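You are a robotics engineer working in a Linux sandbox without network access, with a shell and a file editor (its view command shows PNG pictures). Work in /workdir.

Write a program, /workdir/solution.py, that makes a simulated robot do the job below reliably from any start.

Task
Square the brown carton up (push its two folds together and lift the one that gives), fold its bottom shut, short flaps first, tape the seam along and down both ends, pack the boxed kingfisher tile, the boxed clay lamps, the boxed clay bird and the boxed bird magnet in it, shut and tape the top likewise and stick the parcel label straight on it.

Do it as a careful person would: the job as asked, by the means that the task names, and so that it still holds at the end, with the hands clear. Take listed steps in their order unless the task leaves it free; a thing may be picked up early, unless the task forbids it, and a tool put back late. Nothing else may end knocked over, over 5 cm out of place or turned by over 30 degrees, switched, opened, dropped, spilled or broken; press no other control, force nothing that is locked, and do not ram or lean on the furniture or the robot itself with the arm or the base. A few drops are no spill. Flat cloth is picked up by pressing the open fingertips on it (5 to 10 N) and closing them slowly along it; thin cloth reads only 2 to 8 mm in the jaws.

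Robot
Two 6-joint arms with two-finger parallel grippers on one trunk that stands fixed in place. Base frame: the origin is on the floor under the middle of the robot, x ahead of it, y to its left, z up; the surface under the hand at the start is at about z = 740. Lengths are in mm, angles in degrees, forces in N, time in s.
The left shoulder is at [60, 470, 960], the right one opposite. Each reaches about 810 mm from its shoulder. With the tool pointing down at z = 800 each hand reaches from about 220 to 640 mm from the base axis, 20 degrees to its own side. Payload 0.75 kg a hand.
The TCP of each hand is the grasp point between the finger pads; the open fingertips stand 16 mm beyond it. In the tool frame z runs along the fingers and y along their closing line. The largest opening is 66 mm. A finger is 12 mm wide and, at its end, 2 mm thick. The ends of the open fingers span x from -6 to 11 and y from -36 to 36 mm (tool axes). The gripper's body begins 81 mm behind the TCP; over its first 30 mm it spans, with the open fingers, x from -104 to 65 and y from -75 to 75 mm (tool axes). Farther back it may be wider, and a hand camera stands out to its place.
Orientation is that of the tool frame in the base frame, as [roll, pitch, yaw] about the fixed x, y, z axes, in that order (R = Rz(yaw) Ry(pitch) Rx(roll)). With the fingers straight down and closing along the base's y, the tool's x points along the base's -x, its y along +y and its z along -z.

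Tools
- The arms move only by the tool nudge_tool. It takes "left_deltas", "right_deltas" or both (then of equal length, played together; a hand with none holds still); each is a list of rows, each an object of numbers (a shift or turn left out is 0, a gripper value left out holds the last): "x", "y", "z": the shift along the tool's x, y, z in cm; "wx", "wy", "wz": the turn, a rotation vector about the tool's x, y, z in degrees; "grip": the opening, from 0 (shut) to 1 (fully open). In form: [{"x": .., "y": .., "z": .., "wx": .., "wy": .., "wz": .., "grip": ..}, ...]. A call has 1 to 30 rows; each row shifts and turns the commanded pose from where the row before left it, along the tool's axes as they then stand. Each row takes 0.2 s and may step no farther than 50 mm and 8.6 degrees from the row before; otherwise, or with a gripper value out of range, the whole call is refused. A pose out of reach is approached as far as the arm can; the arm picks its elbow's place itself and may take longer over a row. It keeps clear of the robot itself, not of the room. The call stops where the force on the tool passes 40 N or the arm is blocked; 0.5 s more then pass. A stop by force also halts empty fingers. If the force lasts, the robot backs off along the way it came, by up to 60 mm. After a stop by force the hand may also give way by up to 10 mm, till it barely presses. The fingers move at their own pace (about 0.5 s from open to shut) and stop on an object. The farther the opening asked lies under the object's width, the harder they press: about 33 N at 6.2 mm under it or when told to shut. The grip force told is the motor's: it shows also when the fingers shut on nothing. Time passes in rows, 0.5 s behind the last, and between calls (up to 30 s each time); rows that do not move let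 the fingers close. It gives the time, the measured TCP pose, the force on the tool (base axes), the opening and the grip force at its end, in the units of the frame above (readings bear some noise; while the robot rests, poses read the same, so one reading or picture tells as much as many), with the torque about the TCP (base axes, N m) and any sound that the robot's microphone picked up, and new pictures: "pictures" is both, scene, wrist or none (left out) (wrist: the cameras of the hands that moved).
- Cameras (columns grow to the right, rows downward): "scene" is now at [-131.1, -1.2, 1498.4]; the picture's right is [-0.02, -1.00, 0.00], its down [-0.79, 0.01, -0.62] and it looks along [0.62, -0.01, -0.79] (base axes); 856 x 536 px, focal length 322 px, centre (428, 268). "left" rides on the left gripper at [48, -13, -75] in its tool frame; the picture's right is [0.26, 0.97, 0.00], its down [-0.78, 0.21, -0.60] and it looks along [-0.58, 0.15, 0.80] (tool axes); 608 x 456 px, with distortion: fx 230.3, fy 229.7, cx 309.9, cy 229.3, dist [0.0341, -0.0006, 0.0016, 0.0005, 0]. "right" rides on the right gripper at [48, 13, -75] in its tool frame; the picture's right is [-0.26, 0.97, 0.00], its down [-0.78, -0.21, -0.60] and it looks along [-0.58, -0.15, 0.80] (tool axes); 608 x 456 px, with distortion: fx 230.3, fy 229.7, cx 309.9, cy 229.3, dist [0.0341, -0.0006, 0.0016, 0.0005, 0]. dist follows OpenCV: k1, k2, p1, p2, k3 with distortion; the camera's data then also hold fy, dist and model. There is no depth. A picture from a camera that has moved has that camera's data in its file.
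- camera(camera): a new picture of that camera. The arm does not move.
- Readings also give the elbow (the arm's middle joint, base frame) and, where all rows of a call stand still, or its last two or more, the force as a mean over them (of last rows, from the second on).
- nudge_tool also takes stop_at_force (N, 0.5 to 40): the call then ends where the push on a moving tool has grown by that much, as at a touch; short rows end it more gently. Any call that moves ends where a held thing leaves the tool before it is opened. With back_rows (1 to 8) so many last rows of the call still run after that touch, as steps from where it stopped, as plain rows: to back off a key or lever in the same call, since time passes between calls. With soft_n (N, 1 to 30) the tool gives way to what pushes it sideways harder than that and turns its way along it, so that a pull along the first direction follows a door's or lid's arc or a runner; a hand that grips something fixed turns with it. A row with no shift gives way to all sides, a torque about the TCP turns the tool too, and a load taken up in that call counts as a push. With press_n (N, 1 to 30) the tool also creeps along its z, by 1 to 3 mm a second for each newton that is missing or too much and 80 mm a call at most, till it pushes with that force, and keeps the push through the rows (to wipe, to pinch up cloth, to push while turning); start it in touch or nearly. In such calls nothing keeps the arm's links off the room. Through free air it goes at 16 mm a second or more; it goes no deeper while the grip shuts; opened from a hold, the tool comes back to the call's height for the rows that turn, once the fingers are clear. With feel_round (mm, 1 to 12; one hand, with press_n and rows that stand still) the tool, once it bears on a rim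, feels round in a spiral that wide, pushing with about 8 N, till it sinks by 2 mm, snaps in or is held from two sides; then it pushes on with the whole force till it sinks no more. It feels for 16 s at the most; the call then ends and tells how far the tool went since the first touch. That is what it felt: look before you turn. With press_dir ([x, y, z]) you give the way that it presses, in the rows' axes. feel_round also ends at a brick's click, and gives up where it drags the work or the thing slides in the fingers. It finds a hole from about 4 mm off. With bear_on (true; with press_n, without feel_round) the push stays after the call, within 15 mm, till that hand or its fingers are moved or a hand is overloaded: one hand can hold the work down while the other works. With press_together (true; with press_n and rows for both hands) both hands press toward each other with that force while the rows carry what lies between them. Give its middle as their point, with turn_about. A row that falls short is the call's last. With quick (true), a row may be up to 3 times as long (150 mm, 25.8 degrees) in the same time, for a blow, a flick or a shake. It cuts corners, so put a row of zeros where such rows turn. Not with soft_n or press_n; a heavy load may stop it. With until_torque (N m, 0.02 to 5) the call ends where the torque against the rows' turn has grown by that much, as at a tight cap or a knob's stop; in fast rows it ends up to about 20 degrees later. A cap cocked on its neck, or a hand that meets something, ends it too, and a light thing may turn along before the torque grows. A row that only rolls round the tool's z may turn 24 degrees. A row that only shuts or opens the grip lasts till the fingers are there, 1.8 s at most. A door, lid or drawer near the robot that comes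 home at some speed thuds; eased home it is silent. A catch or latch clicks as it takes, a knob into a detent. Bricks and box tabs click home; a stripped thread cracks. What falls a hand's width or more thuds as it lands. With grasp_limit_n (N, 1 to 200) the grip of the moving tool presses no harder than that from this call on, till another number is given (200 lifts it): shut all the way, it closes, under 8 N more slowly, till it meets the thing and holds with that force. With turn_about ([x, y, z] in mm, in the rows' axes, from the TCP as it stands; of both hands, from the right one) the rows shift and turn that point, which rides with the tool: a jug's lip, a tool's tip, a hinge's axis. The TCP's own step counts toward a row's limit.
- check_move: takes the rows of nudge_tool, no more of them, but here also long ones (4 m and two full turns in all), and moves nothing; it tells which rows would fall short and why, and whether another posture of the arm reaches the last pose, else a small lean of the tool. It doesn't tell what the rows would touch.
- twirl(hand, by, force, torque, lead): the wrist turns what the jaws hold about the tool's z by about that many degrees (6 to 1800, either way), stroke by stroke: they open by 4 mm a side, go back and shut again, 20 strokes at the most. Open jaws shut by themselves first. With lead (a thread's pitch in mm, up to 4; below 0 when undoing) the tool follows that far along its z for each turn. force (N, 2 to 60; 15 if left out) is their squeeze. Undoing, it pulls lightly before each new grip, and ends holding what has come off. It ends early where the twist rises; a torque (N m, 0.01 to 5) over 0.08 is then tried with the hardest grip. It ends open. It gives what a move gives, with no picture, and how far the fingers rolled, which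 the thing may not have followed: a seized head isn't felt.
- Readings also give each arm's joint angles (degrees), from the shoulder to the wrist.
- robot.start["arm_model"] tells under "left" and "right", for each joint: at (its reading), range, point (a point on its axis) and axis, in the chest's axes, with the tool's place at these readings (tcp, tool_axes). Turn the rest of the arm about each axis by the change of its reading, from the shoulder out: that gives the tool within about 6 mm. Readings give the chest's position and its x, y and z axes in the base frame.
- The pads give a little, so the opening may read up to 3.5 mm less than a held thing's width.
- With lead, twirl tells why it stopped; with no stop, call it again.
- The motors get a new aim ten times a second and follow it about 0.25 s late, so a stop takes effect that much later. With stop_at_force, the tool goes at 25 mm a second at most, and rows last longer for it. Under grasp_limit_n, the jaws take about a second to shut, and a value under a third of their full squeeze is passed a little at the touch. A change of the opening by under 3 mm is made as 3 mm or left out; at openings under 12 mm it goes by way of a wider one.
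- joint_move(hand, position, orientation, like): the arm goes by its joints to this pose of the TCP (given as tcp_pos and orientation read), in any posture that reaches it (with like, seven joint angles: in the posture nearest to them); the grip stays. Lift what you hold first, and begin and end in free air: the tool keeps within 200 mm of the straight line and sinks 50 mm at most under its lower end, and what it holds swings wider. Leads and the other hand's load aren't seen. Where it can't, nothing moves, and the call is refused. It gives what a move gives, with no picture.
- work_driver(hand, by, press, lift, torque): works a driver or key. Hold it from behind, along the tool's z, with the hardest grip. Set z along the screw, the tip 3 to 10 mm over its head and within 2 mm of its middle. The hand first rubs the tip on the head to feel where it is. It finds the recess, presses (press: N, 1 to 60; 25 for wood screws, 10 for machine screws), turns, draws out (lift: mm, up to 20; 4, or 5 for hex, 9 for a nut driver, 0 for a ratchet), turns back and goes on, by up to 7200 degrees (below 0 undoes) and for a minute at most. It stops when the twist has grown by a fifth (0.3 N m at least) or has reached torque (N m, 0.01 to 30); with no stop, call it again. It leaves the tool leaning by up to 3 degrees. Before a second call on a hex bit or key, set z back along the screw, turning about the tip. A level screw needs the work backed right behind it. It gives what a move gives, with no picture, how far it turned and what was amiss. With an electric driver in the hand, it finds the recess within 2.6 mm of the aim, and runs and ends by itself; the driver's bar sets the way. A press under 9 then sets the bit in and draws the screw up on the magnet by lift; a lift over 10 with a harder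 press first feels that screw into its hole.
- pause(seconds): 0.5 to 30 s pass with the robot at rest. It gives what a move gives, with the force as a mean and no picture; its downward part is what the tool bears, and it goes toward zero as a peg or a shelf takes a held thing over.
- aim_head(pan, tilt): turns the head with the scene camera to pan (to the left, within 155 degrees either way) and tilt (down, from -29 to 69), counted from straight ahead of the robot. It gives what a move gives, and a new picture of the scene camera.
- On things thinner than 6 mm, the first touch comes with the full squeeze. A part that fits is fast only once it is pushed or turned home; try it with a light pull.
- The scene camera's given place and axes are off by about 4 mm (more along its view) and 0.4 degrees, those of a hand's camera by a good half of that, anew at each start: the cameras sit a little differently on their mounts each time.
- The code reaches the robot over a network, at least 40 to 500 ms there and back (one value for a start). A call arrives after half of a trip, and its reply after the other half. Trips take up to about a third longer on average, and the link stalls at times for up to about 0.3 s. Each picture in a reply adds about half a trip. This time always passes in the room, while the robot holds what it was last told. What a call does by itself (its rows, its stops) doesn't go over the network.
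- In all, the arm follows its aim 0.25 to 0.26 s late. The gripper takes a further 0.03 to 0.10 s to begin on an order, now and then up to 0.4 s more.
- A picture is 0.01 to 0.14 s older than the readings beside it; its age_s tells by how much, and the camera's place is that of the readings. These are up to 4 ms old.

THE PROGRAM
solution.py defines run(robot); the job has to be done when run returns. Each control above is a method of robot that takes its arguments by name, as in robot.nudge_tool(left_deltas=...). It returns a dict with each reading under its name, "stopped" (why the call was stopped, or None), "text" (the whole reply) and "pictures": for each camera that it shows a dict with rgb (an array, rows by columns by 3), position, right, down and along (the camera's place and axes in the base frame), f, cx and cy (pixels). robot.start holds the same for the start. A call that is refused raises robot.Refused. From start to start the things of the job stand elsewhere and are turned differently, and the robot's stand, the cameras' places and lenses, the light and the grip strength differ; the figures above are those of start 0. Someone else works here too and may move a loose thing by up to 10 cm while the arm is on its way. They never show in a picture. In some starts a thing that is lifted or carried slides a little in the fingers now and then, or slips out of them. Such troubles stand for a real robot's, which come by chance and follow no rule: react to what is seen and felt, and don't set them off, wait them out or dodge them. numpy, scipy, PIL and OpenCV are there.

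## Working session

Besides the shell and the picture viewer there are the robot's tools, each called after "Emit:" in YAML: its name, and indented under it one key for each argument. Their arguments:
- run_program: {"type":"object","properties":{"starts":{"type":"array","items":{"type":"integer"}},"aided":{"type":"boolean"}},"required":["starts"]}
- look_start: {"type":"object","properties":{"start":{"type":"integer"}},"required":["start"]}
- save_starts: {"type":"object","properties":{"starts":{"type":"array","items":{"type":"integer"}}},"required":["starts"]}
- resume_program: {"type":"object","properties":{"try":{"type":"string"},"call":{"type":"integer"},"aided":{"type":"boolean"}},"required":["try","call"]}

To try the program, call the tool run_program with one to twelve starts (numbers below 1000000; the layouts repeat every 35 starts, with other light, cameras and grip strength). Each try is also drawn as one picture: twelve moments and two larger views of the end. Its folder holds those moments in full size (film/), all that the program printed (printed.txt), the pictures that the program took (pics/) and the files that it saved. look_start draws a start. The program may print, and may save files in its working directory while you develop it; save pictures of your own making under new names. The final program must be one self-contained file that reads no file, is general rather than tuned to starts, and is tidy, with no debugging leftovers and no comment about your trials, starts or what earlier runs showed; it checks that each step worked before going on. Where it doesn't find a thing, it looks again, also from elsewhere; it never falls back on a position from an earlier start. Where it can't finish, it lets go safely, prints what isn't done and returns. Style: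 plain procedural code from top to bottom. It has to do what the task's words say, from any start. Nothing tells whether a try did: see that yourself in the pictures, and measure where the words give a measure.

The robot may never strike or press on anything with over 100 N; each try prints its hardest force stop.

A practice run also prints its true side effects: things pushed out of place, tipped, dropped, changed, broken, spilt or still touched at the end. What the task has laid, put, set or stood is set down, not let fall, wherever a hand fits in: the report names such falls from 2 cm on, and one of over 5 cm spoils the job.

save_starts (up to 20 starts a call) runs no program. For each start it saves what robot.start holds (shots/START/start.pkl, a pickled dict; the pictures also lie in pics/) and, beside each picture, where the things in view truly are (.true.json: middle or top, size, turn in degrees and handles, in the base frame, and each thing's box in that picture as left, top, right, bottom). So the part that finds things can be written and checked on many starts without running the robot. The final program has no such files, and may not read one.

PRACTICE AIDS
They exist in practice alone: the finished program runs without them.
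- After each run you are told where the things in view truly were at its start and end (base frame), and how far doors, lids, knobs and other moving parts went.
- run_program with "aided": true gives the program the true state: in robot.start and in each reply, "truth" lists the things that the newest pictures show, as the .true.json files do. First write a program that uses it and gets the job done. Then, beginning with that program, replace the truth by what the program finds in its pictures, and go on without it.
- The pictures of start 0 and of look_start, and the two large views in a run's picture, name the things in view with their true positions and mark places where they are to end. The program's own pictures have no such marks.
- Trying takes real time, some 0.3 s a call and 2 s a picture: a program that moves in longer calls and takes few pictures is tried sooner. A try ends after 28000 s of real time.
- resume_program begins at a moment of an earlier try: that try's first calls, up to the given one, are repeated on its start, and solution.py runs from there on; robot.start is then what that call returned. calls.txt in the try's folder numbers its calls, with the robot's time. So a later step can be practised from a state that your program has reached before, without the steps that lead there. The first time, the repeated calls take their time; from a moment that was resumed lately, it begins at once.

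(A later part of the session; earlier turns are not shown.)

```bash
cd /workdir; sed -n 430,839p src/e_steps.py
```

```text
def roll_carton(stance):
    """Roll the carton a quarter turn away from the robot: most of it in the air, the rest over its edge."""
    box, first = NOW.box, stance == "on its side"
    before, after = (118.75, 78.5) if first else (78.5, 60.0)  # the hands' height over the table
    goal = np.r_[roll_place()[0] if first else work_place()[0], roll_place()[1], TABLE]

    def stations():
        start = box.middle - lid()[2] * 7.75 * (not first)
        way = [(start + Z * before, box.az, 35), (start + Z * (before + 15), box.az, 35)]
        for roll, gap in ((18, 8), (35, 8), (52, 8), (70, 1), (80, 0), (90, -4)):
            share, landed = min(roll / 52, 1), max(roll, 70)
            place = start + (goal - X * (before - before * sin(landed) + after * cos(landed)) - start) * share
            way.append((place + Z * (before * cos(roll) + after * sin(roll) + gap), box.az + (-90 - box.az) * share, 35 - min(roll, 75)))
        return way

    carry_clasped(stations, [(sway, tilt) for tilt in ((28, 35, 42, 48) if first else (42, 48, 36, 54)) for sway in (0, -8, 8, -15, 15)])
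    NOW.box = carton_state(goal[:2] + [7.75 * first, 0], -90, stance)
    find_carton()


# ---------------------------------------------------------------- the tape gun

def grip_gun(axes, middle):
    """Note how the gun lies in the right hand."""
    NOW.held = SimpleNamespace(axes=axes, middle=middle)
    ARM["right"].load_at, ARM["right"].push_at = middle + axes @ GUN_WEIGHT_AT, middle + axes @ GUN_ROLLER


def gun_pitch():
    """The angle by which the gun's head has sunk from the tool's x toward its z."""
    return azimuth(NOW.held.axes[[0, 2], 0])


def pivot_gun_to(pitch):
    """Note that the gun has turned between the pads."""
    change = rot_y(gun_pitch() - pitch)
    grip_gun(change @ NOW.held.axes, change @ NOW.held.middle)


def gun_at(point, axes, own):
    return at(point, axes @ NOW.held.axes.T, NOW.held.middle + NOW.held.axes @ own)


def gun_over_board(up):
    return gun_at(NOW.gun.middle + Z * up - X * min(up, 50) * 0.2, rot_z(NOW.gun.az), np.zeros(3))


def gun_way_round():
    """Poses that lead the gun from over its place to where it hangs beside the carton."""
    level = rot_y(-49) @ np.diag([1, -1, -1.0])
    return [(np.array(place, float), rot_z(az) @ rot_y(dip) @ level.T)
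            for place, az, dip in ((np.r_[NOW.gun.middle[:2] - [38, 17], 1000], -10, 40), ([400, -250, 1060], -80, 50), ([440, -230, 1090], -148, 75))]


def hanging(rise):
    """The right arm's joint angles with the gun hanging and the fingers rising by an angle."""
    return posture("right", (np.array([490, -220, 1110.0]), tool(rot_z(30) @ X * cos(rise) + Z * sin(rise), x=-Z)))


def take_gun():
    """Take the gun by its handle, and let it swing in a light grip till it stands square to the fingers."""
    arm, axes = ARM["right"], rot_y(-47) @ np.diag([1, -1, -1.0])
    grip_gun(axes, -axes @ GUN_GRIP)
    arm.push_at = np.zeros(3)

    def hover():
        high = [q for q in inverse("right", gun_over_board(120)) if q[4] > 0]
        if not high:
            raise Failed("the gun is out of reach")
        if np.linalg.norm(aim("right")[0] - gun_over_board(55)[0]) > 25:
            travel(right=high[0], grip={"right": 42})
        go(right=gun_over_board(55))

    close_in(hover, find_gun)
    go(right=[gun_over_board(35), gun_over_board(0)], speed=45)
    settle("right", own=np.zeros(3), within=1.5)
    jaws(right=0)
    if not 17 < opening("right") < 28:
        raise Failed("the right hand missed the gun")
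    arm.holds, arm.load, NOW.gun_place = "gun", GUN_WEIGHT, NOW.gun_place or pose_of(NOW.gun)
    go(right=shifted("right", Z * 70), speed=50)
    pivot_gun_to(49)
    go(right=[shifted("right", Z * 70)] + gun_way_round())
    rise = 12
    swing(right=hanging(rise))
    for _ in range(4):
        jaws(8, right=0)
        call("pause", seconds=2)
        jaws(right=0)
        pivot_gun_to(22 - rise if rise == 12 else 3)
        find_held_gun()
        if gun_pitch() < 6:
            break
        rise = min(rise + gun_pitch() - 2, 45)
        swing(right=hanging(rise))


def return_gun():
    """Let the gun swing back to how it was taken, and lay it where it lay."""
    note(NOW.gun, NOW.gun_place)
    if gun_pitch() < 40:
        swing(right=hanging(0))
        jaws(8, right=0)
        swing(right=hanging(-30))
        go(right=forward("right", hanging(-72)), spin=25)
        jaws(right=0)
        pivot_gun_to(49)
        go(right=gun_way_round()[::-1], rest=0)
    go(right=gun_over_board(120))
    find_held_gun()
    go(right=gun_over_board(25))
    ARM["right"].load = 1.5
    go(right=gun_over_board(-1), speed=40)
    jaws(right=42)
    ARM["right"].holds, ARM["right"].load, NOW.gun_place = None, 0.0, None
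    go(right=[gun_over_board(55), gun_over_board(135)])


def hold_flaps():
    """Press both long flaps down with the open left fingers, toward the near end of the seam."""
    def route(tilt):
        top, e, _ = lid()
        return [at(top - e * 55 + Z * up, leaning(-e, tilt)) for up in (90, 55, 25, 0)]

    def hover():
        _, first, tilt = roomiest("left", (35, 45, 28), route, 10)
        travel(left=first, grip={"left": 66})
        return tilt

    ARM["left"].push_at = TIP
    poses = route(close_in(hover, find_carton, 10))
    go(left=poses[:2])
    go(left=poses[2], speed=40)
    go(left=poses[3], speed=30, push={"left": -Z * 15})
    NOW.box.flaps[:] = 90


def rolling(along, up, lean):
    """The right hand's pose with the roller at a place along the seam and over the top, and the handle leaning ahead."""
    top, e, m = lid()
    return gun_at(top - e * along + Z * up - m, turn(m * -lean) @ np.column_stack([-Z, e, -m]), GUN_ROLLER)


def roll(*places, push=(0, 0), **options):
    """Lead the roller through places with a push (ahead, up). The left hand bears against it."""
    e = lid()[1]
    go(aim("left"), [rolling(*place) for place in places], push={"left": e * push[0] * 0.4 - Z * 16, "right": -e * push[0] + Z * push[1]}, **options)


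def roll_on_wall(side, places):
    """Press the roller on an end wall and lead it through places (up, lean). It sinks as far as the gun pries the jaws."""
    def liftable(up, lean):
        too_far = np.linalg.norm((rolling(along, up, lean)[0] - SHOULDER["right"])[:2]) > GUN_REACH
        return liftable(up, lean - side * 2) if too_far and abs(lean) > 46 else (up, lean)

    along, snug = side * (LONG + 13.75), opening("right")
    places = [liftable(*place) for place in places]
    roll((along + side * 10, *places[0]), speed=100)
    settle("right", own=ARM["right"].push_at)
    roll((along, *places[0]), push=(-side * 6, 0), speed=30, rest=3)
    for push, (up, lean) in zip((9, 10, 10, 10), places + places[-1:]):
        roll((along, up + 10 * np.clip(opening("right") - snug, 0, 2.5), lean), push=(-side * push, -side * 1.5), speed=25)
    roll((along + side * 3, *places[-1]), speed=25)


def lay_tape():
    """Roll the tape up one end, along the seam and down the other end, and cut it."""
    wall, roller = LONG + 13.75, ARM["right"].push_at
    roll((-wall - 50, 60, -15), (-wall - 40, 10, -40), speed=100)
    watch_taping()
    roll_on_wall(-1, [(-44, -52), (-26, -54), (-8, -56)])
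    roll((-wall - 2, 22, -45), speed=60)
    watch_taping()
    for along in (-92, -72, -52):
        roll((along - 15, 28, -25), (along, 26, -5), speed=60)
        roll((along, 12, -3), push=(0, -7), speed=40)
        if np.linalg.norm(miss("right", roller)) < 11:
            break
    roll((-10, 12, -3), push=(0, -7), speed=40)
    if np.linalg.norm(miss("right", roller)) > 20:
        raise Failed("the roller did not run along the seam")

    top, e, m = lid()
    aside = leaning(rot_z(35) @ m, 40, -90)
    go(left=shifted("left", Z * 30), push={"left": 0 * Z}, speed=60)
    ARM["left"].push_at = own = finger_back("left")
    go(left=[at(top + m * 85 - e * 50 + Z * 40, aside, own), at(top + m * 55 + Z * 12, aside, own)], grip={"left": 0})
    go(left=at(top + m * 55, aside, own), push={"left": -Z * 16}, speed=40)
    watch_taping()

    roll((97, 12, -3), push=(0, -7), speed=40)
    roll((97, 20, -3), speed=40)
    roll((wall + 4, 18, 30), speed=60)
    watch_taping()
    high = max(45, PLATFORM[1] + 93 - top[2])
    roll_on_wall(1, [(up, min(78, 10.6 + np.degrees(np.arccos((high - up) / 182.6)))) for up in (-8, -26, -44)])
    roll(*[(wall + 1 + max(0, 24.5 * cos(lean) - 10.5 * sin(lean) - 12), -48, lean) for lean in (45, 36, 28, 20)], speed=25, spin=20)
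    NOW.box.taped = True
    roll((wall + 40, -40, 30), (wall + 50, 50, 10), (0, 70, 0), speed=90)
    go(left=shifted("left", Z * 30), push={"left": 0 * Z}, speed=60)
    go(left=shifted("left", Z * 40 + m * 50 + Y * 60))


def tape_seam(place):
    """Tape the folded flaps, put the gun back, turn the carton square at a place, and look the tape over.

    The roller presses best on the end where it begins, so if the other end has stayed bare the carton is turned round.
    """
    box = NOW.box
    for passes_left in (2, 1, 0):
        if not box.taped:
            shift_carton(*tape_place(), 0.4)
            hold_flaps()
            take_gun()
            lay_tape()
            return_gun()
            find_carton()
        shift_carton(place, -90)
        last_end, seam, first_end = taped_parts()
        if last_end and seam and first_end:
            return
        if seam and not passes_left:
            NOW.flaws.append("tape both ends of a seam")
            return
        box.taped = False
        if first_end and not last_end:
            turn_round()
    raise Failed("the tape does not cover the seam")


# ---------------------------------------------------------------- the goods

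def plan_setting(name, grip):
    """How to set a good into the carton with a grip (fingertips and tool axes, in the good's axes); None if out of reach."""
    size, (along, across), (top, e, m) = NOW.goods[name].size, GOODS[name].place, lid()
    walls, floor, options = dotted(carton_faces(NOW.box)), np.r_[(top + e * along + m * across)[:2], TABLE + (7 if along else 3.5)], []
    for flip, roll, pitch in itertools.product((90, -90), (0, 7, 13), (0, 8, -8, 16, -16)):
        axes = turn(m * -roll * np.sign(along)) @ turn(e * pitch) @ rot_z(NOW.box.az + flip)
        rest = at(floor + Z * (2 + np.abs(axes[2]) @ size / 2) + axes @ grip[0], axes @ grip[1])
        options.append((min(hand_clearance(rest, size[1] + 7, walls), 6) - (roll + abs(pitch)) / 8, rest, flip))
    inward = -unit(e * along + m * across)
    for _, rest, flip in sorted(options, key=lambda item: -item[0])[:12]:
        poses = [(rest[0] + Z * up + inward * off, rest[1]) for up, off in ((170, 28), (55, 12), (0, 0))]
        spare, first = room("left", poses)
        if spare > 6:
            return SimpleNamespace(poses=poses, first=first, middle=floor + Z * size[2] / 2, az=NOW.box.az + flip)
    return None


def taking(good, grip):
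    """The poses over a good and at it."""
    return [at(good.middle + rot_z(good.az) @ grip[0] + Z * up, rot_z(good.az) @ grip[1]) for up in (140, 50, 0)]


def plan_taking(name):
    """The grip for a good, the opening to take it with and the joint angles to begin at."""
    good, (_, width, height), options = NOW.goods[name], NOW.goods[name].size, []
    others, carton = loose_points(name), dotted(carton_faces(NOW.box), 10)
    for flip, tilt, shift, depth, spare in itertools.product((0, 180), (0, 14, -14, 28, -28), (0, 10, -10), (min(height - 9, 20), 12), (20, 10)):
        grip = np.array([shift, 0, height / 2 - depth]), rot_z(flip) @ rot_y(tilt) @ np.diag([-1, 1, -1.0])
        pose, wide = taking(good, grip)[2], min(66, width + spare)
        if margin(posture("left", pose)) > 6:
            clear = min([hand_clearance(pose, wide, others), 4] + [hand_clearance((pose[0] + Z * up, pose[1]), wide, carton) - 4 for up in (0, 40, 80)])
            merit = clear * 2 - abs(tilt) / 4 - abs(shift) / 6 + depth / 3 + (wide - width) / 3
            options.append((merit, grip, wide, clear))
    for _, grip, wide, clear in sorted(options, key=lambda item: -item[0]):
        spare, first = room("left", taking(good, grip))
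        if spare > 5 and plan_setting(name, grip):
            log("take", name, "clear %.0f" % clear)  # DEV
            return grip, wide, first
    raise OutOfReach("the " + name + " is out of reach")


def take_good(name):
    """Lift a good, and note the grip on it."""
    def hover():
        grip, wide, first = plan_taking(name)
        travel(first, lookout("right", lid()[0]), grip={"left": wide, "right": 66})
        go(left=taking(good, grip)[1])
        ARM["left"].taken = first, taking(good, grip)[2]
        return grip

    good, ARM["left"].push_at = NOW.goods[name], np.zeros(3)
    good.grip = close_in(hover, lambda: find_good(name))
    poses = taking(good, good.grip)
    go(left=(poses[2][0] + Z * (good.size[2] / 2 - good.grip[0][2] + 8), poses[2][1]), speed=80)
    settle("left")
    go(left=poses[2], speed=30)
    if miss("left")[2] > 5:
        raise Failed("a finger landed on the " + name)
    settle("left")
    jaws(12, left=0)
    if not holds_good(name):
        raise Failed("the left hand missed the " + name)
    ARM["left"].holds = name
    go(left=poses[0], speed=110)


def set_good(name):
    """See how a good lies in the fingers, and set it down in the carton."""
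    def hover():
        plan = plan_setting(name, good.grip)
        if plan is None:
            raise OutOfReach("the " + name + " cannot be set into the carton")
        travel(plan.first, lookout("right", lid()[0]))
        return plan

    good = NOW.goods[name]
    close_in(hover, lambda: max(find_carton(movable=["right"]), find_held_good(name)), 12)
    plan = hover()
    go(left=plan.poses[1], speed=100)
    settle("left")
    go(left=plan.poses[2], speed=40)
    jaws(left=good.size[1] + 7)
    ARM["left"].holds, good.middle, good.az = None, plan.middle, plan.az
    go(left=plan.poses[1::-1], speed=100)
    find_packed(name)


def pack(name):
    """Bring a good into the carton from wherever it is."""
    if ARM["left"].holds is None and not in_carton(NOW.goods[name].middle):
        within_reach(take_good, name)
    if ARM["left"].holds:
        within_reach(set_good, name)
    if not in_carton(NOW.goods[name].middle):
        raise Failed("the " + name + " is not in the carton")
    NOW.packed[name] = NOW.goods.pop(name)


# ---------------------------------------------------------------- the label

def take_label():
    """Pinch the end that the feeder holds out and draw the label off."""
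    def pose(option, back, up):
        along = rot_z(NOW.label.az) @ X
        return at(NOW.label.middle - along * (38 + back) + Z * up, tool(along * cos(option[0]) - Z * sin(option[0]), y=option[1] * Z))

    def route(option):
        return [pose(option, *place) for place in ((45, 35), (45, 0), (0, 0), (110, 30))]

    def hover():
        poses, first, NOW.pinch = roomiest("right", [(pitch, side) for pitch in (30, 38, 45, 52, 60, 24) for side in (-1, 1)], route, 14)
        travel(right=first, grip={"right": 8 + 38 * sin(NOW.pinch[0])})
        go(right=poses[1])
        ARM["right"].taken = first, poses[2]

    ARM["right"].push_at = TIP
    close_in(hover, find_label)
    poses = route(NOW.pinch)
    go(right=poses[1])
    settle("right")
    go(right=poses[2], speed=40)
    settle("right")
    jaws(20, right=0)
    ARM["right"].holds = "label"
    go(right=poses[3], speed=45)
    swing(right=np.clip(nearest("right", pose(NOW.pinch, 110, 170), ARM["right"].q), JOINT_LOW + 5, JOINT_HIGH - 5))


def stick_label():
    """Lay the label lengthwise on the near half of the top, far end first, and press it on."""
    def place():
        top, e, m = lid()
        return top - m * 32, e

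    def laying(pitch, twist=0, aside=0):
        middle, e = place()
        e = rot_z(twist) @ e
        middle, rotation = middle - cross(Z, e) * aside, tool(-e * cos(pitch) - Z * sin(pitch), y=NOW.pinch[1] * Z)
        arc = [(pitch + 12, 45)] + [(a, 0) for a in np.linspace(pitch + 12, 0, 4)]
        poses = [at(middle - e * (57 - 99 * cos(a)) + Z * (max(99 * sin(a) + 3, 3 + 14 * sin(pitch)) + up), rotation) for a, up in arc]
        return poses + [at(middle + e * back + Z * up, rotation) for back, up in ((52, 6), (85, 6), (130, 60))]

    def dab(along, up):
        middle, e = place()
        return at(middle - e * along + Z * up, leaning(-e, 30))

    def press(along):
        go(left=[dab(along, 14)], push={"left": 0 * Z}, speed=80, rest=0)
        go(left=dab(along, 0), push={"left": -Z * 7}, speed=30, rest=4)

    def release():
        go(left=shifted("left", Z * 14), push={"left": 0 * Z}, speed=60, rest=0)

    def hover():
        _, first, pitch = roomiest("right", (30, 38, 45), laying, 10)
        travel(room("left", [dab(110, 90), dab(43, 0)])[1], first, grip={"left": 46})
        return pitch

    ARM["left"].push_at = TIP
    pitch = close_in(hover, lambda: find_carton(movable=["left"]), 10)
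    poses = laying(pitch, *find_held_label())
    go(right=poses[0])
    settle("right")
    go(right=poses[1:5], speed=45)
    press(43)
    release()
    press(12)
    jaws(right=8)
    ARM["right"].holds = None
    go(right=poses[5:7], speed=30)
    go(right=poses[7])
    for along in (-16, -44):
        release()
        press(along)
    release()
    go(left=dab(110, 90))
```

```bash
cd /workdir; cat src/c_scene.py src/f_run.py; cat dev/aided.py dev/rep.py
```

```text
# ---------------------------------------------------------------- the things

LONG, WIDE, FLAP = 106.75, 76.75, 76.0  # from the carton's middle to its walls' middle planes; a flap's length
STANCES = {"sleeve": (True, 78.5, 0), "bottom up": (False, 126.5, 0),  # lying, height of the middle, angle of the far flaps
           "on its side": (True, 78.5, 90), "upright": (False, 52.25, 90)}
GUN_GRIP, GUN_ROLLER = np.array([-38, -17, -9.0]), np.array([141.5, -50.5, 0])  # gun axes: x to its head, z up as it lies
GUN_WEIGHT, GUN_WEIGHT_AT = 3.8, np.array([15, -7, 0.0])
GUN_REACH = 682  # farther from the shoulder, the arm cannot lift the gun
BOARD = TABLE + 12
FOLD_EDGE = 8.6  # height of the flat carton's right fold over the table
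GOODS = {"kingfisher tile": SimpleNamespace(size=(85, 54, 26), colour="teal", place=(-60, 0)),  # place: along and across the carton
         "clay lamps": SimpleNamespace(size=(96, 50, 30), colour="red", place=(62, 0)),
         "clay bird": SimpleNamespace(size=(62, 42, 36), colour="yellow", place=(0, -35)),
         "bird magnet": SimpleNamespace(size=(58, 46, 22), colour="white", place=(0, 35))}


def carton_state(place, az, stance, shear=90.0):
    """The carton over a place. Its long side e heads to az; flaps: right, left, far, near, 90 when shut."""
    return SimpleNamespace(middle=np.r_[place[:2], TABLE], az=az, stance=stance, shear=shear, flaps=np.zeros(4), taped=False)


def sleeve():
    """Of the lying carton: the middle of the wall on the table, the way to its right and the way from the robot."""
    e = rot_z(NOW.box.az) @ X
    return NOW.box.middle, e, cross(Z, e)


def lid():
    """Of the standing carton: the middle of its shut top, the way along the seam and the way across."""
    middle, e, m = sleeve()
    return middle + Z * (STANCES[NOW.box.stance][1] + 52.25), e, m


def carton_faces(box):
    """The corners of the four walls, the four near flaps and the four far flaps."""
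    lying, height, far = STANCES[box.stance]
    side = 2 * WIDE * np.array([cos(box.shear), sin(box.shear), 0])
    a = -X * LONG - (Y * WIDE if lying else side / 2)
    b = a + 2 * X * LONG
    walls, flaps = [], [[], []]
    for k, (p, q) in enumerate(((b, b + side), (a + side, a), (b + side, a + side), (a, b))):
        along, hinge = unit(q - p), 46.5 if k < 2 else 50.5
        walls.append([p - Z * hinge, q - Z * hinge, q + Z * hinge, p + Z * hinge])
        for found, end, angle in zip(flaps, (Z, -Z), (box.flaps[k], far)):
            base, reach = [p + along * 3 + end * hinge, q - along * 3 + end * hinge], FLAP * (end * cos(angle) + cross(Z, along) * sin(angle))
            found.append(base + [base[1] + reach, base[0] + reach])
    return np.array(walls + flaps[0] + flaps[1]) @ (rot_z(box.az) @ turn(X * 90 * lying)).T + box.middle + Z * height


def good_state(name, place, az, way=0):
    """A good resting at a place on its bottom, top, side or end, with its sizes as it lies."""
    length, width, height = GOODS[name].size
    size = np.array([(length, width, height), (length, width, height), (length, height, width), (width, height, length)][way], float)
    return SimpleNamespace(middle=place + Z * size[2] / 2, az=az, way=way, size=size, colour=GOODS[name].colour)


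def good_faces(good):
    """The corners of a good's top and of its four sides."""
    ring = np.array([[1, 1], [-1, 1], [-1, -1], [1, -1], [1, 1]])
    faces = [[[*p, 1] for p in ring[:4]]] + [[[*p, -1], [*q, -1], [*q, 1], [*p, 1]] for p, q in zip(ring, ring[1:])]
    return np.array(faces) * good.size / 2 @ rot_z(good.az).T + good.middle


def oblong(x0, x1, y0, y1, z):
    return np.array([[x0, y0, z], [x1, y0, z], [x1, y1, z], [x0, y1, z]], float)


def disc(x, y, z, radius):
    return np.array([[x + radius * cos(a), y + radius * sin(a), z] for a in range(0, 360, 18)])


def dotted(faces, step=7):
    """Points all over four-cornered faces."""
    points = []
    for a, b, _, d in faces:
        u, v = [np.linspace(0, 1, 2 + int(np.linalg.norm(corner - a) / step)) for corner in (b, d)]
        points.append((a + u[:, None, None] * (b - a) + v[:, None] * (d - a)).reshape(-1, 3))
    return np.vstack(points)


def loose_points(but=None):
    """Points all over the gun, the feeder and the goods on the table."""
    gun = np.vstack([disc(39, 7.5, 28, radius) for radius in (20, 40, 55)] + [disc(143.5, -52.5, 25, 14), dotted([oblong(-151, -22, -27, -7, 15)])])
    feeder = dotted([oblong(-25, 86, -59, 59, 0), oblong(-57, -25, -38, 38, 0)], 12)
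    return np.vstack([thing.middle + points @ rot_z(thing.az).T for thing, points in ((NOW.gun, gun), (NOW.label, feeder))]
                     + [dotted(good_faces(good)) for name, good in NOW.goods.items() if name != but])


def obstacles():
    """Blocks to keep clear of: the low things on the table, the leaflet behind the carton's first place, the carton."""
    axes = rot_z(NOW.box.az)
    corners = carton_faces(NOW.box).reshape(-1, 3) @ axes
    low, high = corners.min(0), corners.max(0) + Z * 30 * (ARM["left"].holds is not None)
    return [(np.array([0, 0, TABLE]), np.eye(3), np.array([2000, 2000, 95])),
            (np.r_[NOW.origin + [400, -75], TABLE], np.eye(3), np.array([200, 320, 270])),
            (axes @ (low + high) / 2, axes, (high - low) / 2)]


def work_place():
    """A free place between the boards, where the flat carton lay, that both hands reach well."""
    x, y = NOW.origin
    return np.array([max(x - 115, 355), np.clip(20, y - 150, y + 8)])


def roll_place():
    """Where the low hands pass between the things on either side."""
    return np.array([max(NOW.origin[0] - 92, 360), NOW.origin[1] - 8])


def pack_place():
    """As far from the goods as the left hand reaches."""
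    return np.array([work_place()[0], np.clip(0, NOW.origin[1] - 150, NOW.origin[1] - 5)])


def tape_place():
    """The place, clear of both boards, and the heading at which the carton turns its side to the right shoulder."""
    x, y = NOW.origin
    place = np.array([max(np.interp(y, [150, 190], [386, 355]), x - 108), np.clip(0, y - 141, y - 8)])
    return place, azimuth(place - SHOULDER["right"][:2]) - 91


# ---------------------------------------------------------------- the job

def square_up():
    if NOW.box.stance == "sleeve":
        pinned = NOW.box.shear < 10
        if pinned:
            open_carton()
        stand_carton(pinned)


def turn_over():
    if NOW.box.stance == "bottom up":
        roll_carton("on its side")
    if NOW.box.stance == "on its side":
        roll_carton("upright")
    if NOW.box.stance != "upright":
        raise Failed("the carton did not turn over")


def open_top():
    if min(NOW.box.flaps[:2]) > -20:
        shift_carton(pack_place(), -90, 0.6)
    within_reach(splay_flaps)


def label_parcel():
    if ARM["right"].holds is None:
        take_label()
    stick_label()


def check_label():
    if not label_is_straight():
        NOW.flaws.append("stick the label on straight")


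def recover():
    """After a mishap: see what the hands still hold, draw them clear, put the gun back, and find the things again."""
    left, right, tips = ARM["left"], ARM["right"], {hand: where(hand, TIP) for hand in HANDS}
    good = left.holds if left.holds and not holds_good(left.holds) else None
    gun = right.holds == "gun" and opening("right") < 15
    for hand, lost in zip(HANDS, (good, gun)):
        if lost:
            ARM[hand].holds, ARM[hand].load = None, 0.0
        if ARM[hand].holds is None and opening(hand) > 1:
            jaws(**{hand: opening(hand) + 20})
    rise(*HANDS)
    if right.holds == "gun":
        return_gun()
    if good:
        find_fallen(good, tips["left"])
    if gun:
        find_fallen_gun(tips["right"])
    if hasattr(NOW, "goods"):
        find_carton_anew([hand for hand in HANDS if ARM[hand].holds is None])


def attempt(step, *arguments):
    """Do a step. If it goes wrong, recover and take it up from what is seen then."""
    for tries_left in (3, 2, 1, 0):
        try:
            return step(*arguments)
        except Failed as reason:
            log("MISHAP", reason);trouble()  # DEV
            if not tries_left:
                raise
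            recover()


def let_go():
    """Lay what the hands hold back where it was taken."""
    for hand in HANDS:
        try:
            rise(hand)
            if ARM[hand].holds == "gun":
                return_gun()
            elif ARM[hand].holds:
                over, there = ARM[hand].taken
                travel(**{hand: over})
                go(**{hand: there}, speed=50)
                jaws(**{hand: opening(hand) + 10})
                rise(hand)
        except Failed as reason:
            print("The", hand, "hand could not be cleared:", reason)


JOB = ([("find the things", lambda: find_all(survey())), ("square the carton up", square_up), ("fold the bottom shut", fold_flaps),
        ("tape the bottom", lambda: tape_seam(roll_place())), ("turn the carton over", turn_over), ("open the top", open_top)]
       + [("pack the boxed " + name, pack, name) for name in GOODS]
       + [("fold the top shut", fold_flaps), ("tape the top", lambda: tape_seam(work_place())), ("stick the label on", label_parcel),
          ("look the label over", check_label)])


def run(robot):
    wake(robot)
    NOW.flaws, undone = [], [name for name, *_ in JOB]
    try:
        for name, *step in JOB:
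            attempt(*step)
            undone.remove(name)
    except Failed as reason:
        print("Stopped:", reason)
        let_go()
    if NOW.flaws + undone:
        print("Not done:", ", ".join(NOW.flaws + undone))
exec(open('/workdir/dev/h.py').read());exec(open('/workdir/dev/rep.py').read())
import traceback
NAMES='survey stand foldB tapeB roll splay pack0 pack1 pack2 pack3 foldT tapeT label check'.split()
def steps(first='survey',last='check'):
    J=JOB;NOW.flaws=[]
    for n,(_,*step) in list(zip(NAMES,J))[NAMES.index(first):NAMES.index(last)+1]:
        try: attempt(*step)
        except Exception as x:
            print('FAILED in',n,'call',NOW.n,repr(x),[(a.name,a.lineno) for a in traceback.extract_tb(x.__traceback__)][-4:]);peek();return
        ck(n)
    print('FLAWS' if NOW.flaws else 'ALL OK',NOW.flaws)
# dev reports: compare vision with truth (if aided), dump views for offline work
import inspect
def log(*a):
    with open('log.txt','a') as f: print('%3d'%NOW.n,*a,file=f)
def dump(kind,V,**extra):
    out=[]
    for i,v in enumerate(V):
        f='v%03d_%d_%s.png'%(NOW.n,i,v.name);cv2.imwrite(f,v.rgb[:,:,::-1]);w=SimpleNamespace(**{k:x for k,x in vars(v).items() if k not in('hsv','free','layers')});w.rgb=f;out.append(w)
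    with open('looks.pkl','ab') as f: pickle.dump(dict(n=NOW.n,kind=kind,views=out,truth=copy.deepcopy(NOW.T),prior=copy.deepcopy({k:getattr(NOW,k,None) for k in('box','gun','held','packed','goods','label','origin','pinch')}),**extra),f)
def fresh(n):
    t=NOW.T.get(n);return t if t and t['n']>NOW.n-4 else None
def report(thing,match=None):
    st=[f.function for f in inspect.stack()[1:4]];who=[f for f in st if f.startswith(('find_','check_','watch_'))][0]
    if match is None:
        sh=lambda n:n[13:].replace(' bottom flap','B').replace(' top flap','T').replace('front','f').replace('back','b').replace('left','l').replace('right','r').replace(' wall','W')
        return log('   flaps',thing.flaps,' '.join('%s=%.0f'%(sh(n),t['now']) for n,t in sorted(NOW.T.items()) if 'now' in t and fresh(n) and abs(t['now'])>1.5 and n[13:] not in('back wall','right wall')))
    (p,R),q=match;az=azimuth(R[:,0]);name=None
    if hasattr(thing,'stance'): name='brown carton'
    else:
        c=[(np.linalg.norm(np.array(t['centre'])-p),n) for n,t in NOW.T.items() if 'centre' in t and n.startswith(('boxed','blue tape','parcel')) or n=='brown carton']
        if c: name=min(c)[1]
    t=NOW.T.get(name);err=''
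    if t:
        c=np.array(t['centre'],float)
        if getattr(thing,'stance','') in('bottom up','upright'): m=rot_z(t['yaw']+90)@X;c=min((c+s*m*WIDE for s in(1,-1)),key=lambda x:np.linalg.norm((x-p)[:2]))
        err='%s err %s %.1f tilt %.0f%s'%(name[-6:],(p-c)[:2],wrap(az-t['yaw'],90),t['tilt'],'' if fresh(name) else ' stale')
    log(who,getattr(thing,'stance',''),'sh%d'%thing.shear if hasattr(thing,'shear') else '','w %.2f (%.2f)'%(worth(match),q[0]),'at',p[:2].astype(int),'%.0f'%az,'moved',(p-thing.middle)[:2].round().astype(int),'%.0f'%wrap(az-thing.az),err)
    if who!='find_all': dump(who,NOW.views,thing=copy.deepcopy(thing),match=match)
def report_gun(found):
    s='';T=fresh('blue tape gun')
    if T:
        p,R=where('right');w=R.T@(np.array(T['centre'])-np.array(T['handles'][0]));s='true %.1f'%azimuth(w[[0,2]])
    log('held gun w %.2f pitch %.1f'%(found,gun_pitch()),s,'grip',-NOW.held.axes.T@NOW.held.middle,'g',opening('right'));dump('held gun',NOW.views)
def report_good(name,grip,seen,found):
    log('held',name,'w %.2f'%found,'slid',seen[0]-grip[0],turn_of(grip[1].T@seen[1]),'g',opening('left'));dump('held good',NOW.views,name=name,grip=list(grip))
def report_label(match,across,off):
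    t=fresh('parcel label');p,R=where('right');log('held label w %.2f twist %.1f aside %.1f'%(worth(match),np.degrees(np.arcsin(match[0][1][:,0]@across)),off@across),'err',t and (match[0][0]-np.array(t['centre']),t['yaw'],t['tilt']),'box az %.1f'%NOW.box.az);dump('held label',NOW.views)
def trouble():
    import traceback
    x=sys.exc_info()[1];print('\n%d MISHAP'%NOW.n,x,[(a.name,a.lineno) for a in traceback.extract_tb(x.__traceback__) if 'e_steps' in a.filename][-2:])
_find_all=find_all
def find_all(views):
    dump('survey',views);log('calib px %.2f n %d'%(NOW.calibration[0],len(NOW.calibration[1])),[NOW.error[h][6:] for h in HANDS]);NOW.calibration=None;_find_all(views)
```

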